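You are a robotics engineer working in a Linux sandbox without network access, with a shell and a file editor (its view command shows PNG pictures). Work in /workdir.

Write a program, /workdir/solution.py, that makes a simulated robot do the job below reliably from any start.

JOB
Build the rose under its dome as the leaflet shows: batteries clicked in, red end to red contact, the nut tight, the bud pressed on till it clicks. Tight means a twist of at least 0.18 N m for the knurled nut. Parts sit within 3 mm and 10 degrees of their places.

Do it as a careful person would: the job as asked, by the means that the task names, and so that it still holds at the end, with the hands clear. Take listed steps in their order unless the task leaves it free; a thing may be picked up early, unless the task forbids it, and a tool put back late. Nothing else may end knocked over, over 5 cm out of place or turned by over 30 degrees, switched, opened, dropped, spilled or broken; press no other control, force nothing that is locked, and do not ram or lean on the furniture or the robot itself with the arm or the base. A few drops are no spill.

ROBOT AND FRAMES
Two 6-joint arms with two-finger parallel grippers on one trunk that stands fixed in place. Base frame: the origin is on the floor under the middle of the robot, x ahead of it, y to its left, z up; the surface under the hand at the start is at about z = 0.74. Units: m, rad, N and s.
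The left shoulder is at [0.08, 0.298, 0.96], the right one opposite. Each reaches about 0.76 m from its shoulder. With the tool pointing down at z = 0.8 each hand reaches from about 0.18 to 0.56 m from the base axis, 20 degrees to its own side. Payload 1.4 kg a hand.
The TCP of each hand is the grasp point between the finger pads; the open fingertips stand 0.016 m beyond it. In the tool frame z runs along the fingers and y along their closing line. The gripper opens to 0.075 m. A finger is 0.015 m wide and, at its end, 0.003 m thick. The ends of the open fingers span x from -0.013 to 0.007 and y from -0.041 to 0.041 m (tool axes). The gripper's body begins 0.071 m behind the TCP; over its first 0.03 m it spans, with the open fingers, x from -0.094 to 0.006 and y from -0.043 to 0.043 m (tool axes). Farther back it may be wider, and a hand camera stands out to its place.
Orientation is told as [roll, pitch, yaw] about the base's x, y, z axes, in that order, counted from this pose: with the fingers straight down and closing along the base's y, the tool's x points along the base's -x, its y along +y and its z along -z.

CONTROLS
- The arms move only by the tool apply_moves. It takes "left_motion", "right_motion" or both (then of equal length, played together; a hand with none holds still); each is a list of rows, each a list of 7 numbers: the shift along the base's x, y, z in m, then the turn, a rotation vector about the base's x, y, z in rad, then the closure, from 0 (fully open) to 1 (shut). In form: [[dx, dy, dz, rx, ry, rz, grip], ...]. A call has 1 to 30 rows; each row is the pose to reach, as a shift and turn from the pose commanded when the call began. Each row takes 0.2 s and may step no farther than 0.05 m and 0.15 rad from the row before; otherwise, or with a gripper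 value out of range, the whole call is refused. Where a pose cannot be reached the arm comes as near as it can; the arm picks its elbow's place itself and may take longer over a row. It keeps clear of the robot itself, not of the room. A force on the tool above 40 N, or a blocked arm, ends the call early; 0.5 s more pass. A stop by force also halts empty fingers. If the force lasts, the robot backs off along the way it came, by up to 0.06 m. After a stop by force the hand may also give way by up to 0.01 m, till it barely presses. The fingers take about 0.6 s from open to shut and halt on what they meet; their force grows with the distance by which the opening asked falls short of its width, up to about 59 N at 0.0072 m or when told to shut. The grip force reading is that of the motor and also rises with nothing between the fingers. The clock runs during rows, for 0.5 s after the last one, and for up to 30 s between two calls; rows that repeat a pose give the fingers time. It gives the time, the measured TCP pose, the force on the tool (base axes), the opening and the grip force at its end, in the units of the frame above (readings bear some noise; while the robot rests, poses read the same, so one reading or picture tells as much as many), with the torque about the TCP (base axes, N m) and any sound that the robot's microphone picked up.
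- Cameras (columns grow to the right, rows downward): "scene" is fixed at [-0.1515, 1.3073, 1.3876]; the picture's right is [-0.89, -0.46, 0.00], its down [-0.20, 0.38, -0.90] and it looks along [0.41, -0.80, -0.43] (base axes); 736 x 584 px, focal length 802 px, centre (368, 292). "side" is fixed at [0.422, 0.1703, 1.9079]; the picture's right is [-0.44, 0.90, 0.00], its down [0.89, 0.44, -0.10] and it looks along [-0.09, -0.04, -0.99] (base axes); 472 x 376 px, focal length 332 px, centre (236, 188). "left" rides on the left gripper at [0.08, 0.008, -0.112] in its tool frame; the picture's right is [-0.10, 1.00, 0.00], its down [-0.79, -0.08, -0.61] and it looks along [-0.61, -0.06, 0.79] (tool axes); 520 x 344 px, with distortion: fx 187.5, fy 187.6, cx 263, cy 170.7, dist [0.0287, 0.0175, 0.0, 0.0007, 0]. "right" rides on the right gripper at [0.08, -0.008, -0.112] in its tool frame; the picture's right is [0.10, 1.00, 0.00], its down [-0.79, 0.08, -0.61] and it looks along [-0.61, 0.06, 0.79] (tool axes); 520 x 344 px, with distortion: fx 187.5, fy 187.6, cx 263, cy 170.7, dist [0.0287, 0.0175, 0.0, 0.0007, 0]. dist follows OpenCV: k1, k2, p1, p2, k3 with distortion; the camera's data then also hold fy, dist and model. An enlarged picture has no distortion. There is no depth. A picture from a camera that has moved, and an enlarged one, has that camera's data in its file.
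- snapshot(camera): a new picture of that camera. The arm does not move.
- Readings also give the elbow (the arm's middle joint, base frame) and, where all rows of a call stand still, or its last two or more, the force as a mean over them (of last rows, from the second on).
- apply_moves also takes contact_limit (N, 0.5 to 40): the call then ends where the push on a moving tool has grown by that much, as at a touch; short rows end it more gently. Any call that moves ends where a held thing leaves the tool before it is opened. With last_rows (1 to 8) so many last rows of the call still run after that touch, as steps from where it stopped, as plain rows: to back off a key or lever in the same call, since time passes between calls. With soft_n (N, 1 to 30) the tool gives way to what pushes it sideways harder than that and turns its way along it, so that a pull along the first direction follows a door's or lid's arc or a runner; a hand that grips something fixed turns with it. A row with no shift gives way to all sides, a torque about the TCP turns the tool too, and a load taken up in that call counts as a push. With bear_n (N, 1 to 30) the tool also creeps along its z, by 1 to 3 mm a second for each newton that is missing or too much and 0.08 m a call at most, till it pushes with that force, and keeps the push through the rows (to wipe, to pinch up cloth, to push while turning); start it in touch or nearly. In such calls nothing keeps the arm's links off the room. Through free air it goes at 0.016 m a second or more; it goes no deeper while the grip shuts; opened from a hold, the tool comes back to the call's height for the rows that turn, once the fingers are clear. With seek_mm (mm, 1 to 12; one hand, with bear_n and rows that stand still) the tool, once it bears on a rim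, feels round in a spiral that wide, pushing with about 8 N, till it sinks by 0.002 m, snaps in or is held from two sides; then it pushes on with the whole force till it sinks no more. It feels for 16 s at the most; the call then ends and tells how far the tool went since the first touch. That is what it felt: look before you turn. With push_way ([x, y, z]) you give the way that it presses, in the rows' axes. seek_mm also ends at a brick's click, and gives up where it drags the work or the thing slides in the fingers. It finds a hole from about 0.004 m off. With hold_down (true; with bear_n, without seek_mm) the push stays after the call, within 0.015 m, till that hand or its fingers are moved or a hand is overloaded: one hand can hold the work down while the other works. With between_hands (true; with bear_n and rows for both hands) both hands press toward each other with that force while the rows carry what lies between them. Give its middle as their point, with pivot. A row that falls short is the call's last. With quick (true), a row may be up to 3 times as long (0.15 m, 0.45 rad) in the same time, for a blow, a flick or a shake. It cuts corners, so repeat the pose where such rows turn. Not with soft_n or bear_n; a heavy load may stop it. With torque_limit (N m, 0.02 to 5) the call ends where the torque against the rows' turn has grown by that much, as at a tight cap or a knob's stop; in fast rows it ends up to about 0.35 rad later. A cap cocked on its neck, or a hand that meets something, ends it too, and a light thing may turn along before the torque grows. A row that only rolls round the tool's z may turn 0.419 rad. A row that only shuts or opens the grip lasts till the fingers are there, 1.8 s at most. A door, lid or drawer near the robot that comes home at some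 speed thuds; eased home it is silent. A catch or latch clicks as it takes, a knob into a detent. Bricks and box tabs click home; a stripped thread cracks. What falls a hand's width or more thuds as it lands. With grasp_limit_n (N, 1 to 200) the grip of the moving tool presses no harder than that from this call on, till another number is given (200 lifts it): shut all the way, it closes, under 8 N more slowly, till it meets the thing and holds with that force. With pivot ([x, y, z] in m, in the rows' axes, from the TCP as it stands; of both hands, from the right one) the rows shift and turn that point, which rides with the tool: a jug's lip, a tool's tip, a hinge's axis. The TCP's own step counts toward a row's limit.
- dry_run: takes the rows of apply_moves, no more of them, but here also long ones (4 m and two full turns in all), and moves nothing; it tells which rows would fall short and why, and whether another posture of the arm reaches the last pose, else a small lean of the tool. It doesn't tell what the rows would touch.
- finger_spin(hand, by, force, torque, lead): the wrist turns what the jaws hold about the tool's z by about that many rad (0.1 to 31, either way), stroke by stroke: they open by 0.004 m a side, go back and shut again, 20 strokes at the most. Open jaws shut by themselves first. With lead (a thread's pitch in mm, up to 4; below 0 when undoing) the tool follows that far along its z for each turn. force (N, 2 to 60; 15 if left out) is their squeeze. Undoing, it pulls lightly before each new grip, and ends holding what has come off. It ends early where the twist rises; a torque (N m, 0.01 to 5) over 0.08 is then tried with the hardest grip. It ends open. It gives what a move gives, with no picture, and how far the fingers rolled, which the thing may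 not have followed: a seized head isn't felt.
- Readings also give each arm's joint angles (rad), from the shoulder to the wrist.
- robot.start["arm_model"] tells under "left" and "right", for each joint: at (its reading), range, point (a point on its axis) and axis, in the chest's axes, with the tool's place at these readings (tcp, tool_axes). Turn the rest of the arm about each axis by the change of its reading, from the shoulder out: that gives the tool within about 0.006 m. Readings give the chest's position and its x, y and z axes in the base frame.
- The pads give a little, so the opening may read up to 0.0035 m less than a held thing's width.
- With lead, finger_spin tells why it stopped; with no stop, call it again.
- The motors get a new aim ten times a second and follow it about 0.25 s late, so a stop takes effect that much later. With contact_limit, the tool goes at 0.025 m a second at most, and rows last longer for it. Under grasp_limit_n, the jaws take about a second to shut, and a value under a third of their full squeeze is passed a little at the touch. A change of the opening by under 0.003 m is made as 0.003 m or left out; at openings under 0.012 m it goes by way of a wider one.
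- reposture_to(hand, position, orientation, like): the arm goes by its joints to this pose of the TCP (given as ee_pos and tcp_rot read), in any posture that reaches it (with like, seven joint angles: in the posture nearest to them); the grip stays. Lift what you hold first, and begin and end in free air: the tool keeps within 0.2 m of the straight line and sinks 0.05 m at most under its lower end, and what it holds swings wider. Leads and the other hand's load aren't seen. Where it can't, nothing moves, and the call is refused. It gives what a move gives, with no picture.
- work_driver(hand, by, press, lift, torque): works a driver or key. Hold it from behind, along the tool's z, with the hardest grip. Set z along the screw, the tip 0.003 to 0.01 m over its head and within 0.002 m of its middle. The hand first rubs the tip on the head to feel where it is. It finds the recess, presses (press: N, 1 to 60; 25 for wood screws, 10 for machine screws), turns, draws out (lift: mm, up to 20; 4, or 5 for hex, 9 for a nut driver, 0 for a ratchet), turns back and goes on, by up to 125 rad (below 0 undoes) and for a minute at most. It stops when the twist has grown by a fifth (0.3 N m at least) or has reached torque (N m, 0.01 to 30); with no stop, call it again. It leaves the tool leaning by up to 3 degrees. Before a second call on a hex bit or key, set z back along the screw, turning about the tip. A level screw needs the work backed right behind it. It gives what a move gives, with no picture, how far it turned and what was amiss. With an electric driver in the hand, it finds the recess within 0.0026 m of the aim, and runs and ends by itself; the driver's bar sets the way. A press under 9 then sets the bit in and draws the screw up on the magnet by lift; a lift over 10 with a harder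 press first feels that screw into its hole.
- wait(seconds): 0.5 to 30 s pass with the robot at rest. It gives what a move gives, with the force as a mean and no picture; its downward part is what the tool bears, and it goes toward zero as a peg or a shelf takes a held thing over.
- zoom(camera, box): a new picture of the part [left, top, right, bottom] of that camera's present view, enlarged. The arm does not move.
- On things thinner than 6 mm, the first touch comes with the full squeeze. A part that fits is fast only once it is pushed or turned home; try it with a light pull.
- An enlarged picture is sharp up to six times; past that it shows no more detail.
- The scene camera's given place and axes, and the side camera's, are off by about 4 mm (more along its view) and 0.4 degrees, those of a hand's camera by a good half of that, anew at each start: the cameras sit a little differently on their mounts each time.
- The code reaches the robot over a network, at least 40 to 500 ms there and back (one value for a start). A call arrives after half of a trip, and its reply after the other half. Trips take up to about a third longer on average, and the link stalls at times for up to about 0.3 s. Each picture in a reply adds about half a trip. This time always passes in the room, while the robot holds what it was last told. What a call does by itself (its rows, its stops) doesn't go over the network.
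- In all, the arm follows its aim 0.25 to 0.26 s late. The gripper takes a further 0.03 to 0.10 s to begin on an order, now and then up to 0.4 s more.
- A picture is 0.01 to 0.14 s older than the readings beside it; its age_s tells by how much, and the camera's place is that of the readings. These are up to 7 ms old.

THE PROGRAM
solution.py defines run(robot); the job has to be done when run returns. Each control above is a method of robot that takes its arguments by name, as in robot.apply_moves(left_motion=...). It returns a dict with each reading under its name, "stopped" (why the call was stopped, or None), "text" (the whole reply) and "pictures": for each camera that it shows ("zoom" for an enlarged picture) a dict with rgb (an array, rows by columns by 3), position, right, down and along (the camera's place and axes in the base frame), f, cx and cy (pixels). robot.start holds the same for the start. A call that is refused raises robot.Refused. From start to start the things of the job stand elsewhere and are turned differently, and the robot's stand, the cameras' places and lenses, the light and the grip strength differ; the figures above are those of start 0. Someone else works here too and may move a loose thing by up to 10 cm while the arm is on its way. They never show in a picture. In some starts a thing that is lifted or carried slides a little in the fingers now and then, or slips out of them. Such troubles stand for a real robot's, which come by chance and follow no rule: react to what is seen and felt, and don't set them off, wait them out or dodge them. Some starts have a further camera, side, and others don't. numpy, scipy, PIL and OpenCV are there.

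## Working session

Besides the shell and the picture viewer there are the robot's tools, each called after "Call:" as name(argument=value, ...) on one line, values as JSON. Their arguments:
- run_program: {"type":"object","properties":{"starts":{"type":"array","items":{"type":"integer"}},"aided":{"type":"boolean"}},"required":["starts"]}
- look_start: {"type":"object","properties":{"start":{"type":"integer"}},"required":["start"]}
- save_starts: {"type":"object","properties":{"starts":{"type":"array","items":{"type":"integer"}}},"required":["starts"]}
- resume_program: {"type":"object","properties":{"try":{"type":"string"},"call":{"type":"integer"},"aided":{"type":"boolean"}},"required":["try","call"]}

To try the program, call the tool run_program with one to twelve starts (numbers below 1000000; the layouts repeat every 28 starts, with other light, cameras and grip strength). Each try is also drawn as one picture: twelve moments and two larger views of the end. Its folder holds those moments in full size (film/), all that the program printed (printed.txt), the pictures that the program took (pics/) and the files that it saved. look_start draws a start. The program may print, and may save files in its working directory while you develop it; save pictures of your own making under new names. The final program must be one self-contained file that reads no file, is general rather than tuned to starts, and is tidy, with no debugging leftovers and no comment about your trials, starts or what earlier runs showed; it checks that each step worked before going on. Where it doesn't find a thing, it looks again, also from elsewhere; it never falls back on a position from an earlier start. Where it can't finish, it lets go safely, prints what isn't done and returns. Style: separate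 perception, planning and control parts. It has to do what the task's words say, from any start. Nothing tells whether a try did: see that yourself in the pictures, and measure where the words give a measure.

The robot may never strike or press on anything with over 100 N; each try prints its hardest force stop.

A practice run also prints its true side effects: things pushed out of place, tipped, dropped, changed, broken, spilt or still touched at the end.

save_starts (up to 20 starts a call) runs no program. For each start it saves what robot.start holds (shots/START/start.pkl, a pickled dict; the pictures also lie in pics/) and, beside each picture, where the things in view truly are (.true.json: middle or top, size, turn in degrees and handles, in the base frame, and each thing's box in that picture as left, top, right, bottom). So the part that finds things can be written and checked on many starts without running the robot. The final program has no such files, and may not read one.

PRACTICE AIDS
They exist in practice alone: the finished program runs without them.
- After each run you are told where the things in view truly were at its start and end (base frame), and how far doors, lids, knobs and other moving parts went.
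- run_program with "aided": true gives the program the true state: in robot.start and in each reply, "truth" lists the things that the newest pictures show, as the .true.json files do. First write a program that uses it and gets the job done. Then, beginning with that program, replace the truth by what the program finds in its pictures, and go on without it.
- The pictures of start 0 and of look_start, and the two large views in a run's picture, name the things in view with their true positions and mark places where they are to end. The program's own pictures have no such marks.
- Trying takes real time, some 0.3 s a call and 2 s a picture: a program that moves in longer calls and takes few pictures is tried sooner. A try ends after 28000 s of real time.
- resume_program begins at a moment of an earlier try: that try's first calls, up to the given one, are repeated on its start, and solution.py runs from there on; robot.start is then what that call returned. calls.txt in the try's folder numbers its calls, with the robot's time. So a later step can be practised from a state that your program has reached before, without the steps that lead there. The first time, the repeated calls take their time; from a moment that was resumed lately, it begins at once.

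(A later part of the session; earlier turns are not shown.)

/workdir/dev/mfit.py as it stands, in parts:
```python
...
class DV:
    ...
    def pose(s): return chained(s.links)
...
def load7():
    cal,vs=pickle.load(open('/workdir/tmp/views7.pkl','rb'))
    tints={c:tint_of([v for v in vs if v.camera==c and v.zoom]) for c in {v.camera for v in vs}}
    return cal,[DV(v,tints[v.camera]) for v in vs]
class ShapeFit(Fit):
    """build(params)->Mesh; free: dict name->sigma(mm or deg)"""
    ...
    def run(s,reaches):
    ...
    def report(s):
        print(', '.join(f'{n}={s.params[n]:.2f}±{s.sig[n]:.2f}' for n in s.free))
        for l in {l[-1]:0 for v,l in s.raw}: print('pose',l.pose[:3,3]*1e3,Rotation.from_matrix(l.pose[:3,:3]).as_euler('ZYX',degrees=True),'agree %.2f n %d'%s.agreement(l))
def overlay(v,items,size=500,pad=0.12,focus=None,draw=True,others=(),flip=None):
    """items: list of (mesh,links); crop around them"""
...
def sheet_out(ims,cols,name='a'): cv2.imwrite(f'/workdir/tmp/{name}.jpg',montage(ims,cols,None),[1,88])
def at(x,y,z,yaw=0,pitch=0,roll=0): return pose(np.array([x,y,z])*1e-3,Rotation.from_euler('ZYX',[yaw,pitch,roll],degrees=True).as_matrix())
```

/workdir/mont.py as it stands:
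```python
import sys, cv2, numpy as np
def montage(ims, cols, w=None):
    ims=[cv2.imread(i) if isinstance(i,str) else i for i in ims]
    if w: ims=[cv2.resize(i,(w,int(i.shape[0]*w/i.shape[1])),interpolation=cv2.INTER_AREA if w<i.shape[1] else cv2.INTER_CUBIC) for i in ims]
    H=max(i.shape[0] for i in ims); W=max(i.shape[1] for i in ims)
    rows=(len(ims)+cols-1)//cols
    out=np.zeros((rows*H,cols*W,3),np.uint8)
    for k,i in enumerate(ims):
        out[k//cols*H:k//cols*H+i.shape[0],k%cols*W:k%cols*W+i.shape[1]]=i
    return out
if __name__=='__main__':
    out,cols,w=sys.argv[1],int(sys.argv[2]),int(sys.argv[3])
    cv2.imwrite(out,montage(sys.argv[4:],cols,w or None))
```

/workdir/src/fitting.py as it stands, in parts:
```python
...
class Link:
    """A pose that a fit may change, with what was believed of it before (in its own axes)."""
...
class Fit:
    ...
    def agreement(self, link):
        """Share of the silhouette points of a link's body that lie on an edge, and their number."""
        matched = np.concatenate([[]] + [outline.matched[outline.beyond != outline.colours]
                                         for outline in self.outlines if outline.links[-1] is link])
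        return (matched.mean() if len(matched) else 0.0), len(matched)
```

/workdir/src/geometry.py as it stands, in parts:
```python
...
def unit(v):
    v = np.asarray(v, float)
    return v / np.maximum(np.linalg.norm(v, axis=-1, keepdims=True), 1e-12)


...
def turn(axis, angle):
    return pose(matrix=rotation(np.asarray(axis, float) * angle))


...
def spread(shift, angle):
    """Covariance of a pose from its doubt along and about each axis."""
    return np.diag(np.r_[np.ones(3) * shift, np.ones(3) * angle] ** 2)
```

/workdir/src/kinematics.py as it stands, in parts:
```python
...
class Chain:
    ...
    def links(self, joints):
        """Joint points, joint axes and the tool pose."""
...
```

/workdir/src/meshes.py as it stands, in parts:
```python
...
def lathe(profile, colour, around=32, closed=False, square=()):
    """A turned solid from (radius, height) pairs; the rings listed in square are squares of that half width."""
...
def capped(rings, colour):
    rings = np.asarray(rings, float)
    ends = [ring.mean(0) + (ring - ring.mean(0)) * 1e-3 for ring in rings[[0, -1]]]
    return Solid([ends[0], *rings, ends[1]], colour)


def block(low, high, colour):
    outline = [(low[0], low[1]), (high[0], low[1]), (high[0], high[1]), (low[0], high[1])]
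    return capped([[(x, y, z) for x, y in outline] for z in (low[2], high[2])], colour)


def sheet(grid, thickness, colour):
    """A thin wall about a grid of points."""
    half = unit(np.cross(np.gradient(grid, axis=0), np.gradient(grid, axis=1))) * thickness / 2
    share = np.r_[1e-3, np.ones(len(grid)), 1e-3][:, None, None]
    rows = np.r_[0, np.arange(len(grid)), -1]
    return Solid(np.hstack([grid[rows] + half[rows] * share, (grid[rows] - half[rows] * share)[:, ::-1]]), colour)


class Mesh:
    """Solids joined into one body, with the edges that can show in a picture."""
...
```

View /workdir/tmp/a.jpg

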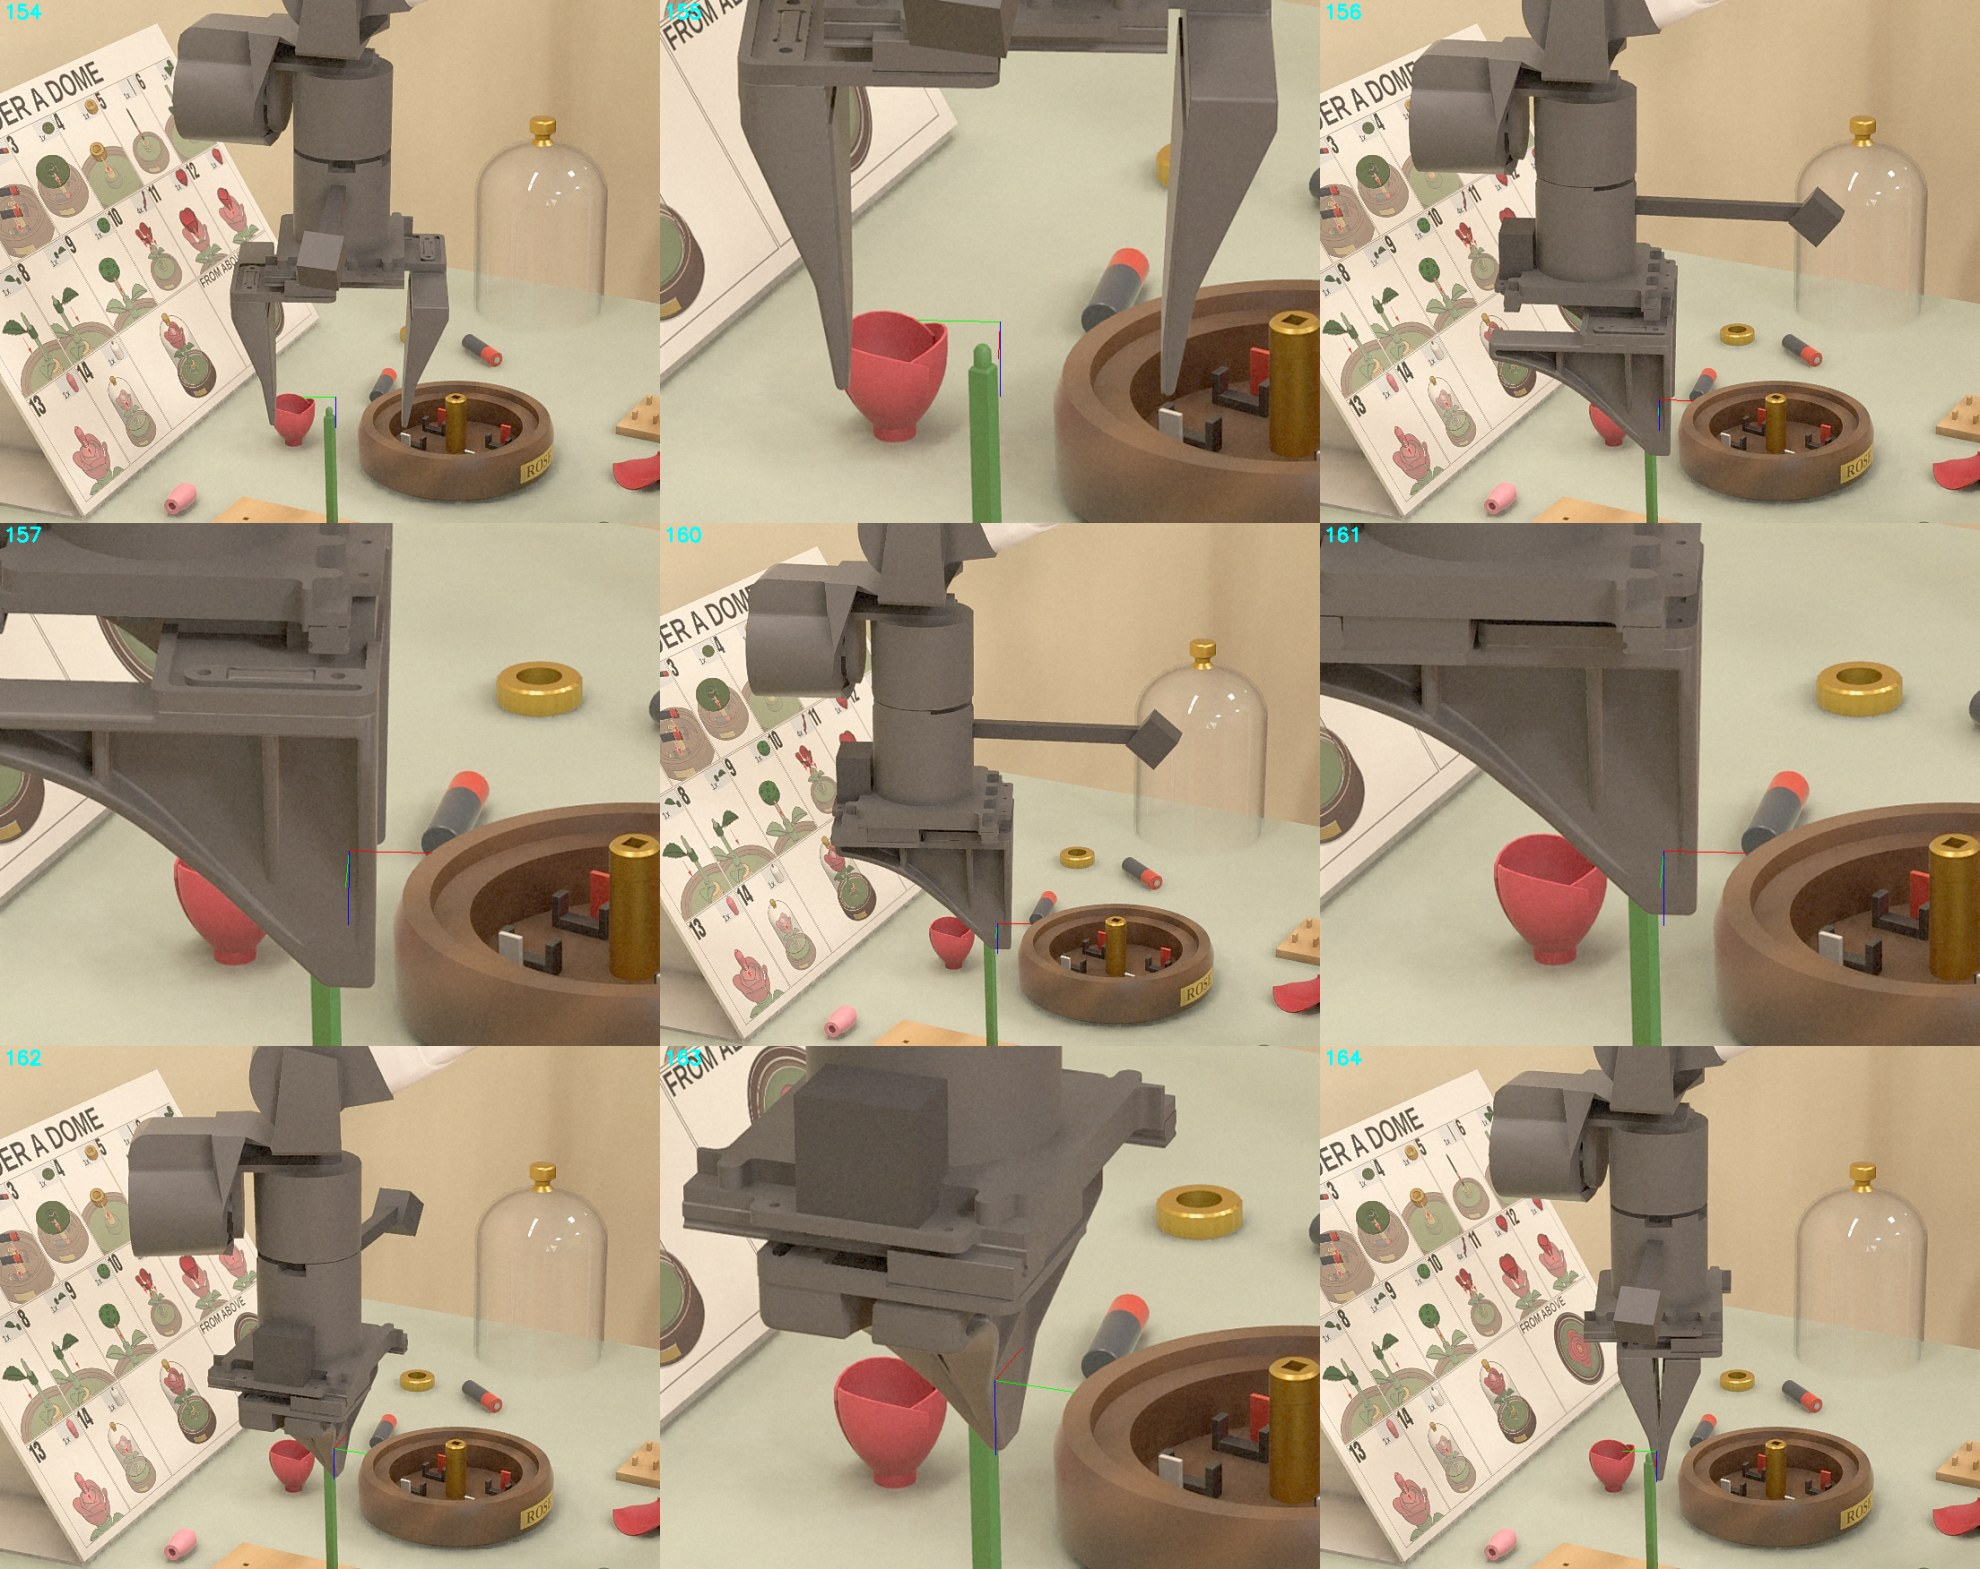

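```bash
cd /workdir/dev; export OMP_NUM_THREADS=1; cat > m_grip.py <<'EOF'
from mfit import *
cal,V=load7()
Z=[16,14.5,11,0,-10,-20,-28,-35,-40,-44]
XL=[-5,-7.5,-10,-21,-31,-42,-53,-66,-80,-92]; YO=[2,3,3.3,5,7,11,15,18,20,21]
P=dict(xr=7,xr0=5.5,yi=2.5,zt=16,xr1=7,bev=1.0)
for i in range(len(Z)): P[f'xl{i}']=XL[i]; P[f'yo{i}']=YO[i]; P[f'yb{i}']=YO[i]
def finger(p,s):
    R=[]
    for i,z in enumerate(Z):
        u=(16-z)/60; yi=p['yi']*u; xr=p['xr0'] if i==0 else p['xr']+(p['xr1']-p['xr'])*u; z=z+(p['zt']-16)*(i<2)
        R.append([(xr,s*yi,z),(xr,s*p[f'yo{i}'],z),(p[f'xl{i}'],s*p[f'yb{i}'],z),(p[f'xl{i}'],s*yi,z)])
    R.append([(x,y,-52) for x,y,z in R[-1]])
    return capped(R,DARK)
def build(p): return Mesh(finger(p,1))
def build2(p): return Mesh(finger(p,-1))
EOF
cat > t.py <<'EOF'
from m_grip import *
fix=lambda T:Link(T,np.zeros((6,6)))
class SF2(ShapeFit):
    pass
# one mesh for both fingers per width: fit the two widths jointly by making the width part of the mesh
def both(w): return lambda p: Mesh(finger(p,1).at(pose([0,w/2,0])),finger(p,-1).at(pose([0,-w/2,0])))
off=Link(np.eye(4),spread(0.002,0.01))
ims=[]
for idx,w in (((155,157,159,158),0.075),((161,163,165,167),0.0)):
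    S=[]
    for i in idx:
        v=V[i]; T=v.tools['left']
        if v.camera=='left': v.links[0].covariance=spread(1e-5,1e-5); S.append((v,[fix(T),off]))
        else: S.append((v,[Link(T,spread(0.0005,0.002)),off]))
    f=ShapeFit(both(w),P,{},S).run([.004,.003,.002]); f.report()
    f=ShapeFit(both(w),P,{k:(0.3 if k=='zt' else 1 if k[-1] in '012r' else 3) for k in P if k!='bev'},S).run([.003,.003,.002,.002,.001,.001]); f.report(); P=f.params
    ims+=[overlay(v,[(f.mesh,l)],490,0.02,flip=False) for v,l in S]
sheet_out(ims,4)
EOF
python3 t.py
```

```text
pose [ 0.416 -0.055 -2.044] [ 0.325 -0.246  0.19 ] agree 0.67 n 1033
xr=6.48±0.43, xr0=6.63±0.47, yi=4.36±0.06, zt=16.19±0.19, xr1=7.20±0.44, xl0=-4.91±0.90, yo0=2.55±0.56, yb0=2.32±0.82, xl1=-7.32±0.67, yo1=3.34±0.28, yb1=3.55±0.79, xl2=-11.24±0.58, yo2=3.97±0.17, yb2=3.95±0.80, xl3=-23.53±0.70, yo3=5.92±0.14, yb3=1.69±1.14, xl4=-32.64±0.69, yo4=7.58±0.14, yb4=3.44±1.08, xl5=-41.69±0.68, yo5=11.56±0.16, yb5=7.32±1.01, xl6=-50.83±0.67, yo6=14.88±0.21, yb6=8.63±0.76, xl7=-63.32±0.87, yo7=17.88±0.24, yb7=18.28±1.07, xl8=-79.21±1.45, yo8=19.75±0.29, yb8=20.37±1.66, xl9=-93.21±1.90, yo9=22.53±0.15, yb9=22.82±0.27
pose [-0.417 -0.215 -0.404] [0.354 0.54  0.073] agree 0.66 n 1009

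pose [-1.434 -0.655 -1.844] [0.34  0.805 0.297] agree 0.60 n 837
xr=5.13±0.42, xr0=6.98±0.49, yi=1.74±0.04, zt=15.97±0.18, xr1=6.11±0.42, xl0=-4.52±0.68, yo0=2.08±0.28, yb0=1.25±0.66, xl1=-6.98±0.56, yo1=2.70±0.21, yb1=3.57±0.28, xl2=-10.67±0.50, yo2=3.35±0.15, yb2=3.20±0.42, xl3=-22.24±0.54, yo3=5.23±0.11, yb3=0.09±0.37, xl4=-31.31±0.55, yo4=7.39±0.12, yb4=1.35±0.48, xl5=-39.81±1.19, yo5=11.82±0.12, yb5=5.50±1.84, xl6=-47.93±0.83, yo6=15.10±0.12, yb6=6.93±0.88, xl7=-62.61±1.73, yo7=18.18±0.14, yb7=19.96±0.24, xl8=-80.07±2.45, yo8=20.18±0.15, yb8=21.42±1.24, xl9=-92.55±0.68, yo9=22.39±0.08, yb9=23.43±0.10
pose [ 0.364 -0.298 -2.624] [ 0.312  1.388 -0.067] agree 0.59 n 750
```

View /workdir/tmp/a.jpg

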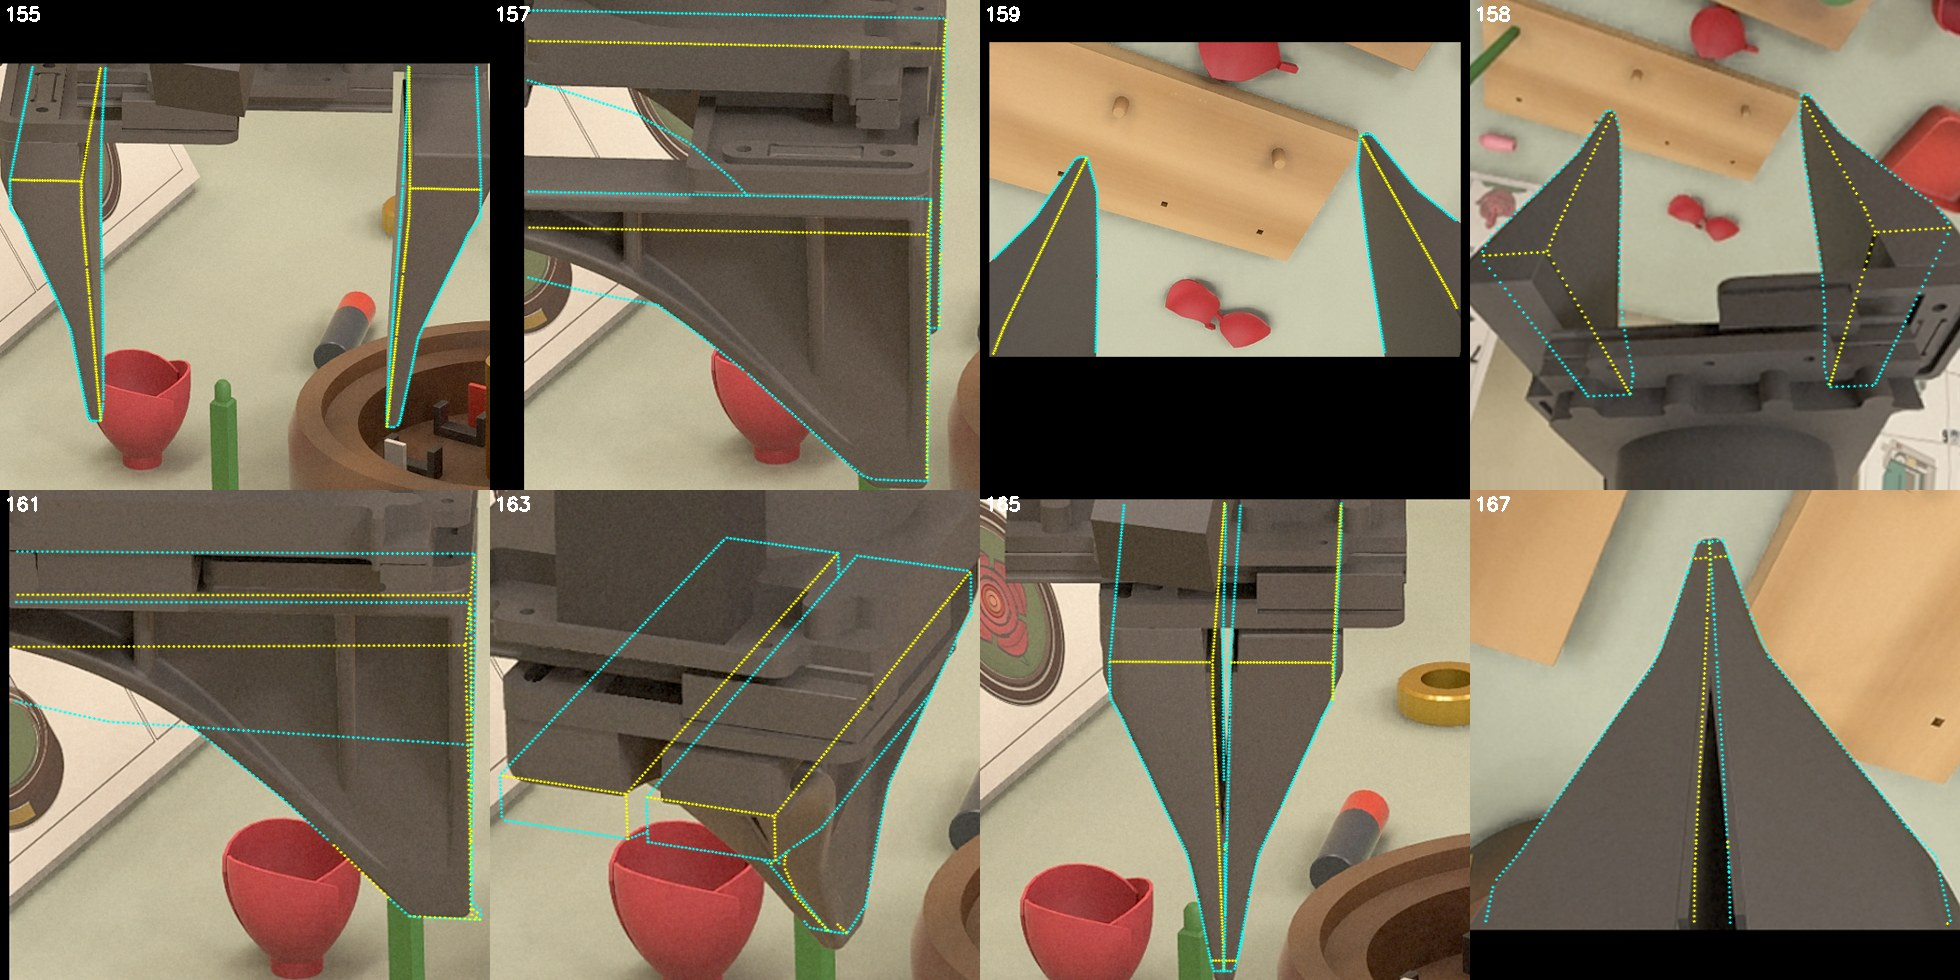

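```bash
cd /workdir/dev; export OMP_NUM_THREADS=1; cat > look.py <<'EOF'
from mfit import *
cal,V=load7()
def crops(part,c,r,size=490,extra=()):
    c=np.array(c)*1e-3
    out=[]
    for v in V:
        if v.part==part and v.zoom:
            e=unit(v.pose[:3,3]-c); a=unit(np.cross(e,[0.1,0.2,1])); b=np.cross(e,a)
            out.append(overlay(v,[],size,0,focus=c+r*1e-3*np.array([a,-a,b,-b]),draw=False))
    return out
if __name__=='__main__':
    ims=[]
    for a in sys.argv[1:]:
        n,x,y,z,r=a.split(','); ims+=crops(n,[float(x),float(y),float(z)],float(r),390)
    sheet_out(ims,5)
EOF
python3 look.py leaf,266,204,740,38 calyx,308,490,755,26
```

```text
(no output)
```

View /workdir/tmp/a.jpg

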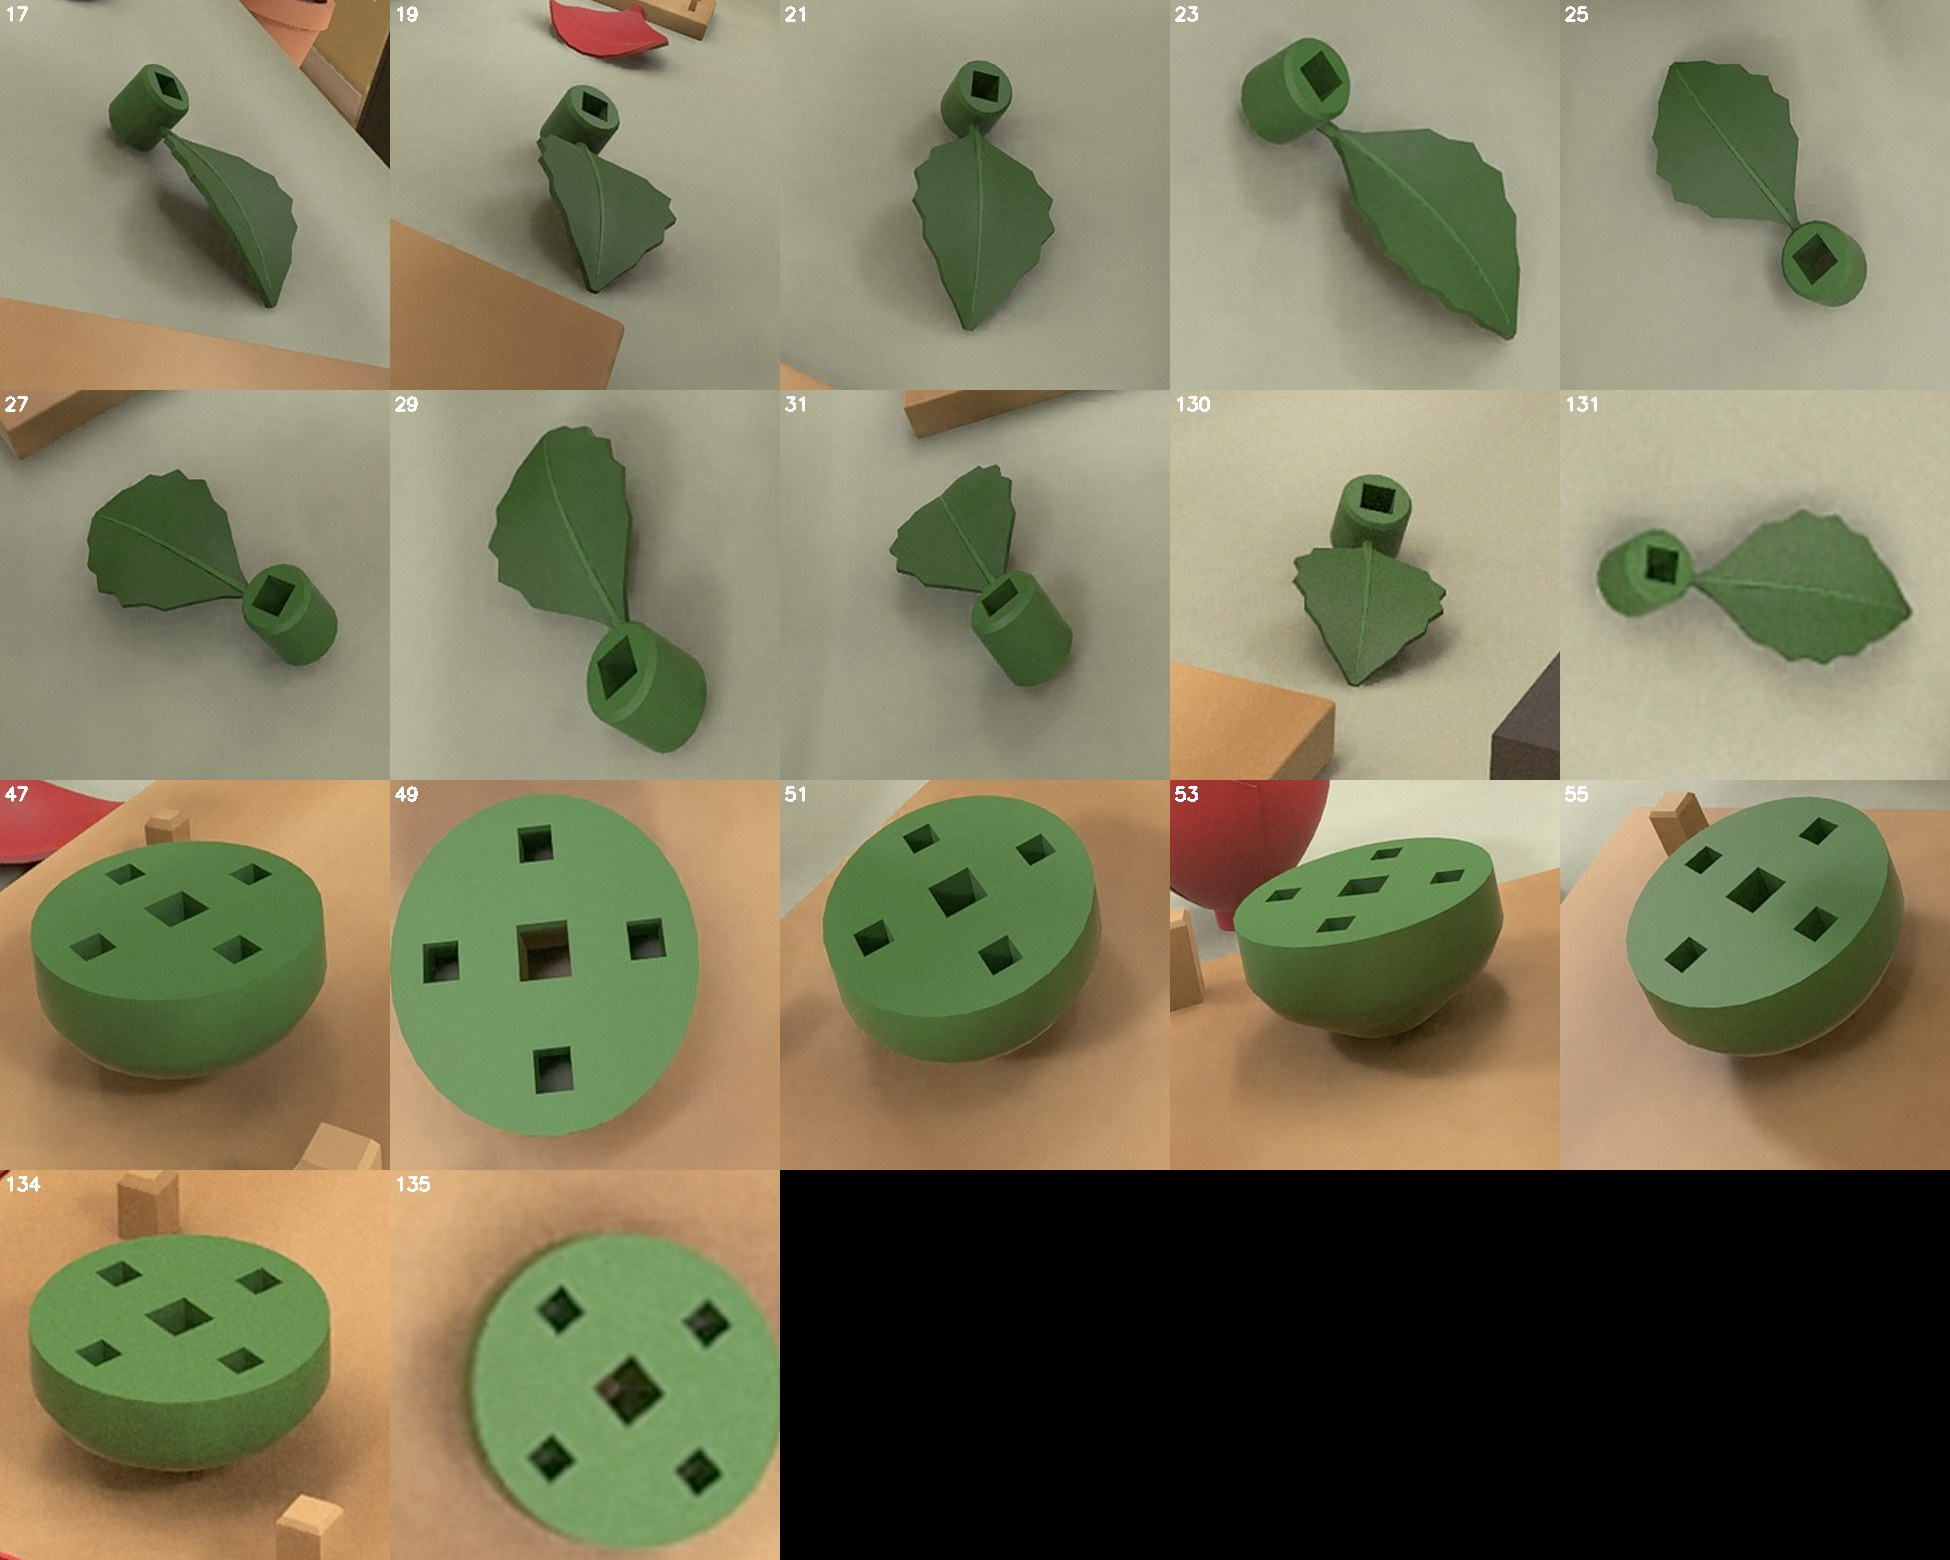

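```bash
cd /workdir/dev; export OMP_NUM_THREADS=1; cat > m_leaf.py <<'EOF'
from mfit import *
cal,V=load7()
N=14
P=dict(R=6.5,H=16,ch=0.8,sq=3.3,x0=8.5,x1=50.5,z0=11,z1=18,zb=3,zc=0,v=0.3,th=1.2,rs=1.2,zs=9.5)
for i in range(N+1): P[f'w{i}']=max(1,15*np.sin(np.pi*(i/N)**0.9)); P[f'd{i}']=0
def build(p):
    g=type('o',(),p); u=np.linspace(0,1,N+1); x=g.x0+(g.x1-g.x0)*u+np.array([p[f'd{i}'] for i in range(N+1)]); u=(x-g.x0)/(g.x1-g.x0)
    z=g.z0+(g.z1-g.z0)*u+4*u*(1-u)*(g.zb+g.zc*(2*u-1)); w=np.array([p[f'w{i}'] for i in range(N+1)])
    grid=np.stack([np.stack([x,s*w,z+g.v*abs(s)*w],1) for s in (-1,0,1)],1)
    stalk=capped([[(xx,a*g.rs,zz+b*g.rs) for a,b in((1,0),(0,1),(-1,0),(0,-1))] for xx,zz in ((6,g.zs),(g.x0+1,g.z0+.3))],GREEN)
    return Mesh(lathe([(g.sq,0),(g.R-g.ch,0),(g.R,g.ch),(g.R,g.H-g.ch),(g.R-g.ch,g.H),(g.sq,g.H)],GREEN,24,True,(0,5)),sheet(grid,g.th,GREEN),stalk)
if __name__=='__main__':
    vs=[v for v in V if v.part=='leaf' and v.zoom]
    best=None
    for dx in (-3,3):
      for dy in (-3,3):
        for roll in (-12,12):
            for v in vs: v.links[0].pose=v.links[0].expected
            L=[Link(at(272+dx,181+dy,737,107,21,roll),spread(0.006,0.2))]
            f=ShapeFit(build,P,{},[(v,L) for v in vs]).run([.008,.005,.003,.002]); a=f.agreement(L[0])[0]
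            if best is None or a>best[0]: best=(a,L)
    L=best[1]; L[0].expected=L[0].pose
    f=ShapeFit(build,P,{k:(0.1 if k=='v' else 0.3 if k in('th','ch','rs') else 2) for k in P if k[0]!='d'},[(v,L) for v in vs]).run([.004,.003,.002,.002,.0015,.001]); f.report()
    f=ShapeFit(build,f.params,{k:(0.1 if k=='v' else 0.3 if k in('th','ch','rs') else 1) for k in P if k not in('d0',f'd{N}')},[(v,L) for v in vs]).run([.0015,.001,.001,.0007,.0007]); f.report()
    sheet_out([overlay(v,[(f.mesh,L)],490,0.05) for v in vs[:9]+vs[9:]][:8],4)
EOF
python3 m_leaf.py
cat > m_calyx.py <<'EOF'
from mfit import *
cal,V=load7()
P=dict(R=19.5,H=19,z3=11,r2=15,z2=6,r1=7,z1=1.5,r0=6.5,sq=3.3,hr=13,hs=2.3,hx=2.3)
def build(p):
    g=type('o',(),p)
    S=[lathe([(g.sq,0),(g.r0,0),(g.r1,g.z1),(g.r2,g.z2),(g.R,g.z3),(g.R,g.H),(g.sq,g.H)],GREEN,32,True,(0,6))]
    for k in range(4): S.append(block([g.hr-g.hx,-g.hs,g.H-1],[g.hr+g.hx,g.hs,g.H+0.02],GREEN).at(turn(UP,k*np.pi/2)))
    return Mesh(*S)
if __name__=='__main__':
    vs=[v for v in V if v.part=='calyx' and v.zoom]
    L=[Link(at(307,491,746,-114),spread(0.006,0.05))]
    f=ShapeFit(build,P,{},[(v,L) for v in vs]).run([.008,.005,.003,.002]); f.report()
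    f=ShapeFit(build,P,{k:2 for k in P if k!='H'},[(v,L) for v in vs]).run([.003,.002,.002,.0015,.001,.0007]); f.report()
    sheet_out([overlay(v,[(f.mesh,L)],490,0.05) for v in [vs[i] for i in (0,1,3,5)]],4,'b')
EOF
python3 m_calyx.py; python3 -c "
import cv2,numpy as np
a=cv2.imread('../tmp/a.jpg');b=cv2.imread('../tmp/b.jpg');cv2.imwrite('../tmp/a.jpg',np.vstack([a,b]))"
```

```text
R=6.90±0.02, H=15.70±0.11, ch=1.85±0.05, sq=3.24±0.04, x0=9.49±0.10, x1=49.91±0.10, z0=10.09±0.14, z1=17.98±0.26, zb=4.02±0.43, zc=1.09±0.19, v=0.29±0.03, th=1.11±0.06, rs=1.40±0.10, zs=8.64±0.36, w0=-0.52±0.35, w1=3.65±0.16, w2=6.91±0.16, w3=11.07±0.11, w4=11.85±0.11, w5=14.20±0.10, w6=14.10±0.10, w7=14.18±0.09, w8=13.73±0.10, w9=11.73±0.10, w10=11.07±0.10, w11=7.86±0.11, w12=6.44±0.10, w13=3.38±0.13, w14=1.06±0.13
pose [275.073 182.597 736.23 ] [106.452  20.776 -10.599] agree 0.87 n 1723
R=6.96±0.02, H=13.96±0.09, ch=0.90±0.04, sq=3.23±0.04, x0=8.59±0.13, x1=50.07±0.12, z0=8.63±0.16, z1=17.21±0.25, zb=4.31±0.38, zc=1.03±0.19, v=0.28±0.03, th=1.16±0.06, rs=1.29±0.12, zs=8.23±0.44, w0=-0.83±0.29, w1=2.94±0.44, d1=0.23±0.38, w2=6.47±0.70, d2=0.32±0.56, w3=11.30±0.17, d3=0.97±0.22, w4=12.08±0.20, d4=1.08±0.36, w5=14.80±0.09, d5=1.48±0.18, w6=13.63±0.13, d6=1.40±0.35, w7=14.01±0.31, d7=0.06±0.95, w8=14.59±0.10, d8=-1.09±0.19, w9=11.97±0.17, d9=-0.80±0.30, w10=11.52±0.15, d10=-0.66±0.25, w11=8.22±0.30, d11=-0.39±0.39, w12=6.44±0.31, d12=-0.12±0.40, w13=3.26±0.53, d13=0.03±0.58, w14=0.86±0.15
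pose [274.795 182.853 737.088] [106.38   20.999 -10.651] agree 0.89 n 1761

pose [309.368 493.5   745.528] [-113.959   -0.226   -0.238] agree 0.88 n 1186
R=19.46±0.03, z3=10.98±0.12, r2=16.39±0.20, z2=6.57±0.21, r1=6.75±1.83, z1=2.00±1.18, r0=7.15±0.21, sq=3.25±0.05, hr=13.01±0.04, hs=2.23±0.04, hx=2.22±0.04
pose [309.376 493.491 745.548] [-114.007   -0.24    -0.23 ] agree 0.87 n 1224
```

View /workdir/tmp/a.jpg

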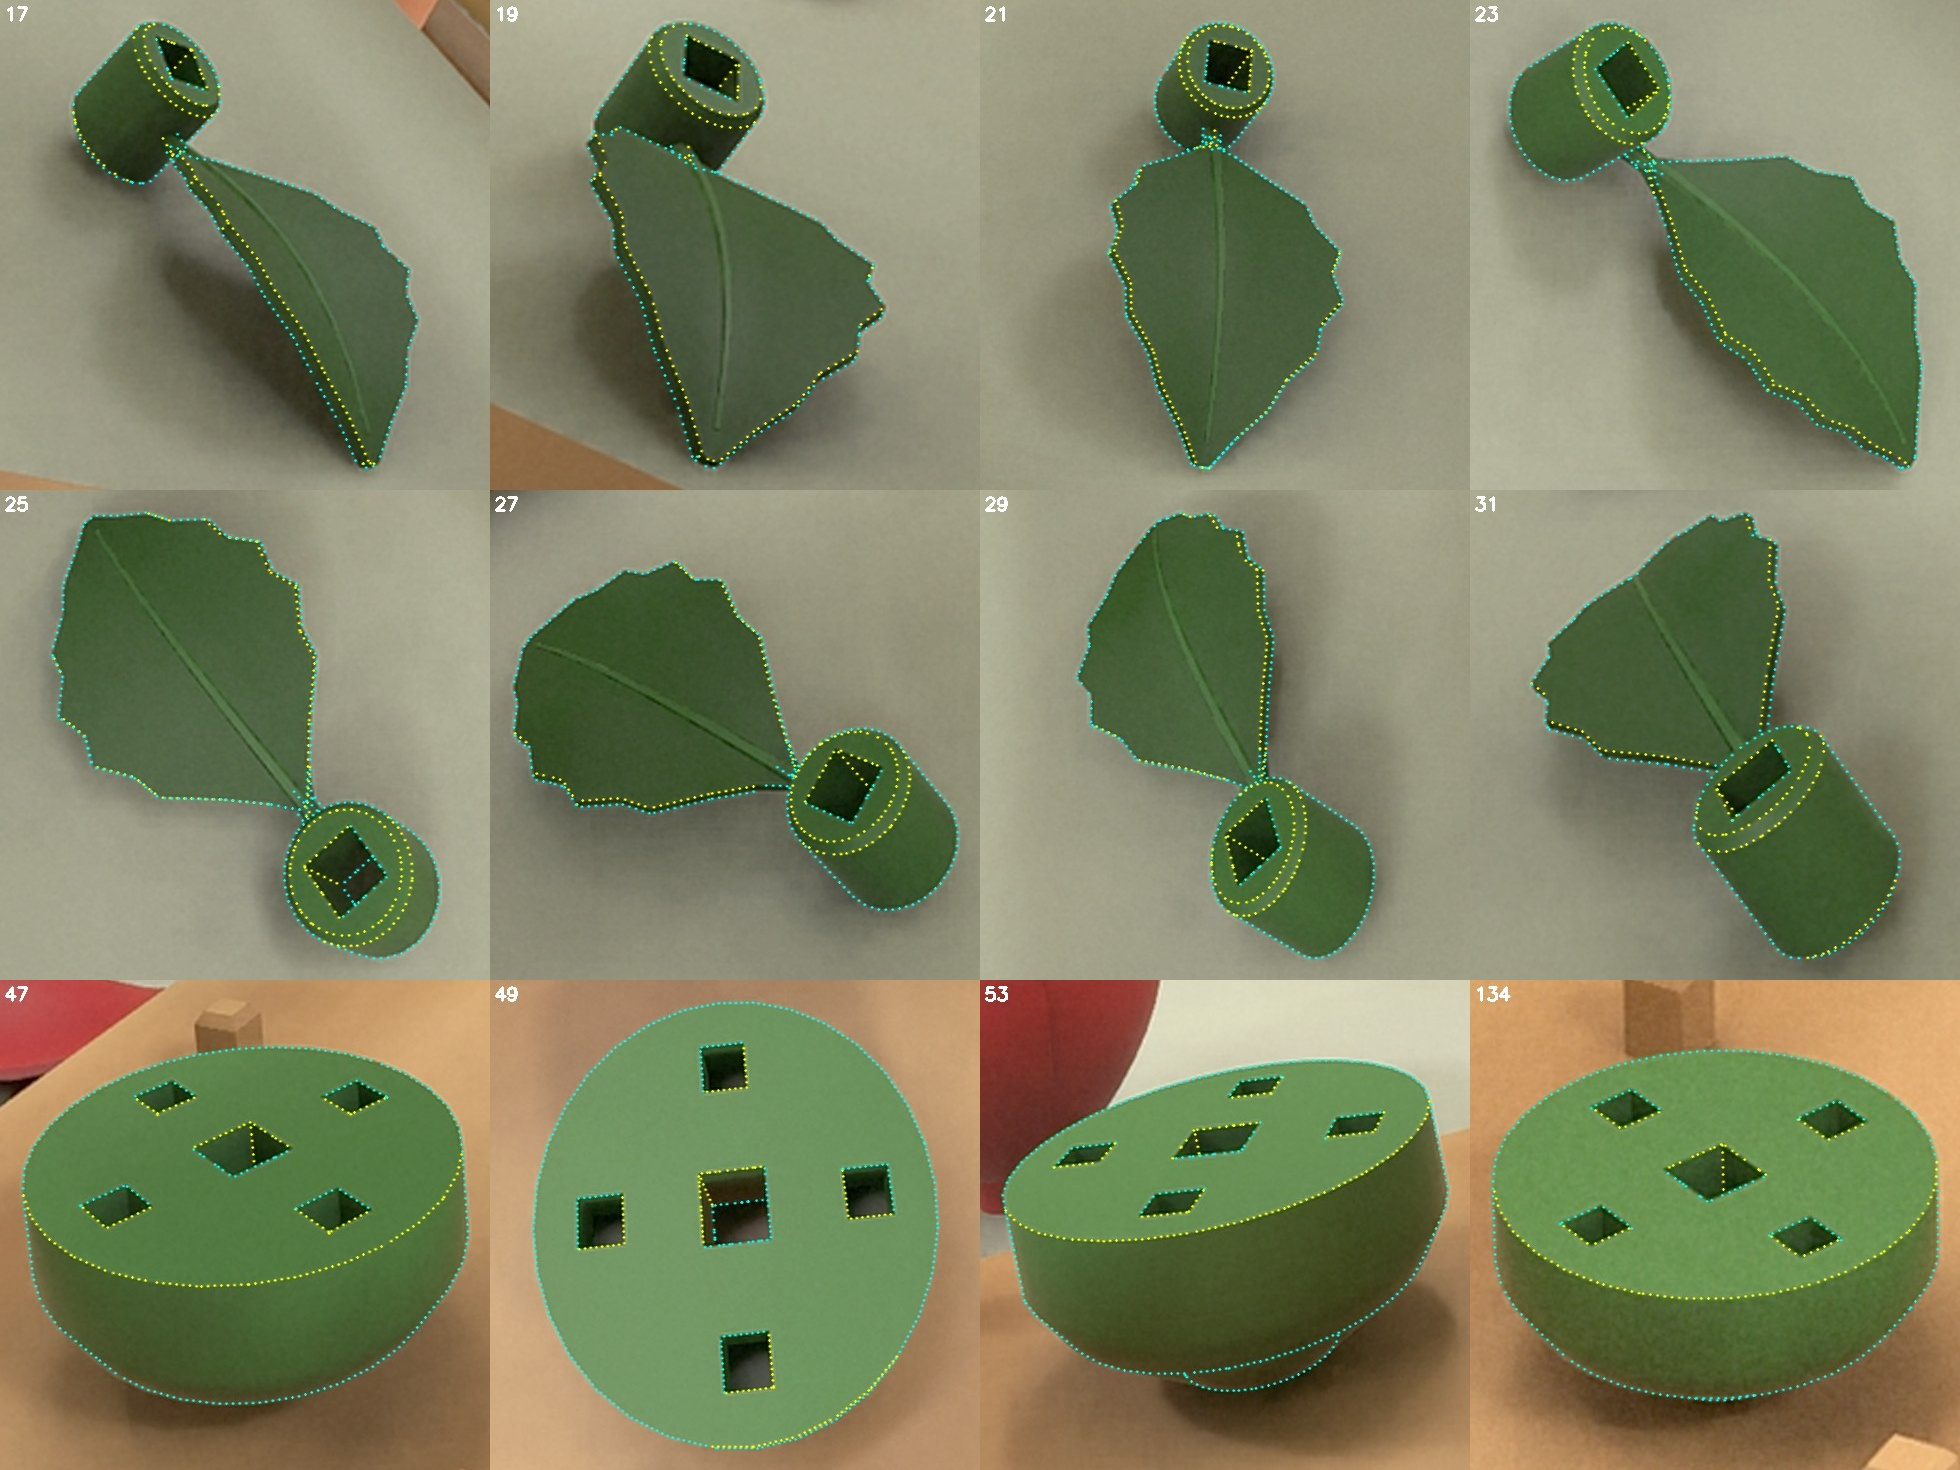

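```bash
cd /workdir/dev; export OMP_NUM_THREADS=1; python3 look.py petal,386,441,742,36 petal2,286,64,742,36 stem,439,282,842,14
```

```text
(no output)
```

View /workdir/tmp/a.jpg

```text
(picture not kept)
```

```bash
cd /workdir/dev; export OMP_NUM_THREADS=1; cat > m_petal.py <<'EOF'
from mfit import *
cal,V=load7()
NU,NV=10,8
P=dict(H=42,d1=0.28,d2=0,d3=0,s1=0,s2=0,s3=0,th=1.5,tb=2,tl=10,tt=1.5,tc=0.7,z0=0.5,f=0,f2=0,ao=0)
u=np.linspace(0,1,NU+1)
for i in range(NU+1): P[f'r{i}']=13+20*np.sin(u[i]*np.pi/2)**0.9; P[f'a{i}']=min(8+75*u[i],42)
def grid(p):
    g=type('o',(),p); U=u[:,None]; Vv=np.linspace(-1,1,NV+1)[None]
    r=np.array([p[f'r{i}'] for i in range(NU+1)])[:,None]+Vv*(g.s1*U+g.s2*U*(1-U)*4+g.s3)+Vv**2*U*(g.f+g.f2*4*(1-U))
    a=np.radians(np.array([p[f'a{i}'] for i in range(NU+1)])[:,None]*Vv+g.ao*U)
    z=g.z0+g.H*U*(1-(g.d1*Vv**2+g.d2*Vv**4)*U**0*(1+g.d3*(U-1)))
    return np.stack([r*np.cos(a)-13,r*np.sin(a),z],-1)
def build(p):
    g=type('o',(),p)
    return Mesh(sheet(grid(p),g.th,RED),lathe([(0,-g.tl),(g.tb-g.tc,-g.tl),(g.tb,g.tc-g.tl),(g.tb,g.tt),(0,g.tt)],RED,8,square=range(5)))
def init(vs,c,yaw):
    best=None
    for d in (14,18,22):
      for dz in (12,17):
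        for roll in (-10,10):
            for v in vs: v.links[0].pose=v.links[0].expected
            T=at(c[0]-d*np.cos(np.radians(yaw)),c[1]-d*np.sin(np.radians(yaw)),734+dz,yaw,66,0)@turn(UP,roll*DEG)
            L=[Link(T,spread(0.006,0.2))]
            f=ShapeFit(build,P,{},[(v,L) for v in vs]).run([.008,.005,.003]); a=f.agreement(L[0])[0]
            if best is None or a>best[0]: best=(a,L)
    print(best[0]); L=best[1]; L[0].expected=L[0].pose; return L
if __name__=='__main__':
    v1=[v for v in V if v.part=='petal' and v.zoom and v.index not in(41,43,37,132)]; v2=[v for v in V if v.part=='petal2' and v.zoom]
    L1=init(v1,(386,441),-83); L2=init(v2,(286,64),89); S=[(v,L1) for v in v1]+[(v,L2) for v in v2]
    sg=lambda k:0.15 if k[0]=='d' else 0.1 if k in('th','tc','tb') else 5 if k[0]=='a' else 2
    f=ShapeFit(build,P,{k:sg(k) for k in P if k!='tt'},S).run([.006,.005,.004,.003,.002,.002,.0015]); f.report()
    f=ShapeFit(build,f.params,{k:sg(k) for k in P if k!='tt'},S).run([.002,.0015,.001,.001,.0007]); f.report()
    pickle.dump((f.params,L1[0].pose,L2[0].pose),open('../tmp/petal.pkl','wb')); print(np.ptp(f.mesh.points,axis=0))
    sheet_out([overlay(v,[(f.mesh,L)],490,0.05) for v,L in S[:12]],4)
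EOF
python3 m_petal.py
```

```text
0.7594773387185275
0.8040606612684992
H=42.80±0.35, d1=0.27±0.01, d2=-0.03±0.01, d3=0.17±0.11, s1=-0.30±0.13, s2=0.00±0.08, s3=0.00±0.10, th=1.32±0.04, tb=2.01±0.03, tl=11.62±0.13, tc=0.58±0.08, z0=-0.09±0.27, f=-5.57±0.24, f2=4.81±0.44, ao=0.42±0.24, r0=12.32±0.50, a0=4.10±2.23, r1=17.57±0.33, a1=22.63±0.70, r2=20.78±0.33, a2=32.73±0.55, r3=23.57±0.39, a3=38.79±0.43, r4=25.94±0.44, a4=41.45±0.38, r5=28.03±0.47, a5=41.84±0.41, r6=30.00±0.48, a6=42.10±0.42, r7=31.81±0.47, a7=42.32±0.45, r8=33.63±0.46, a8=42.50±0.48, r9=35.25±0.46, a9=43.36±0.51, r10=38.23±0.51, a10=40.05±0.56
pose [386.928 460.737 743.682] [-85.336  69.53    7.145] agree 0.90 n 938
pose [282.089  46.406 745.096] [90.137 70.093 10.947] agree 0.90 n 1134
H=41.72±0.32, d1=0.16±0.01, d2=0.00±0.01, d3=0.21±0.12, s1=-0.09±0.11, s2=-0.02±0.07, s3=-0.02±0.07, th=1.39±0.04, tb=2.01±0.02, tl=11.91±0.12, tc=0.71±0.08, z0=-0.40±0.24, f=-5.20±0.14, f2=4.03±0.39, ao=0.21±0.20, r0=12.40±0.47, a0=2.28±2.21, r1=18.25±0.31, a1=22.73±0.65, r2=22.05±0.31, a2=33.03±0.44, r3=25.13±0.36, a3=38.79±0.32, r4=27.66±0.40, a4=40.68±0.31, r5=29.83±0.43, a5=40.78±0.33, r6=31.72±0.44, a6=40.95±0.35, r7=33.36±0.42, a7=40.99±0.38, r8=34.95±0.40, a8=41.16±0.40, r9=36.80±0.37, a9=40.90±0.41, r10=40.40±0.44, a10=32.35±0.46
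pose [386.905 460.741 743.886] [-85.046  67.206   7.557] agree 0.89 n 928
pose [282.101  46.454 745.279] [89.212 67.749 10.144] agree 0.89 n 1136
[0.03  0.045 0.054]
```

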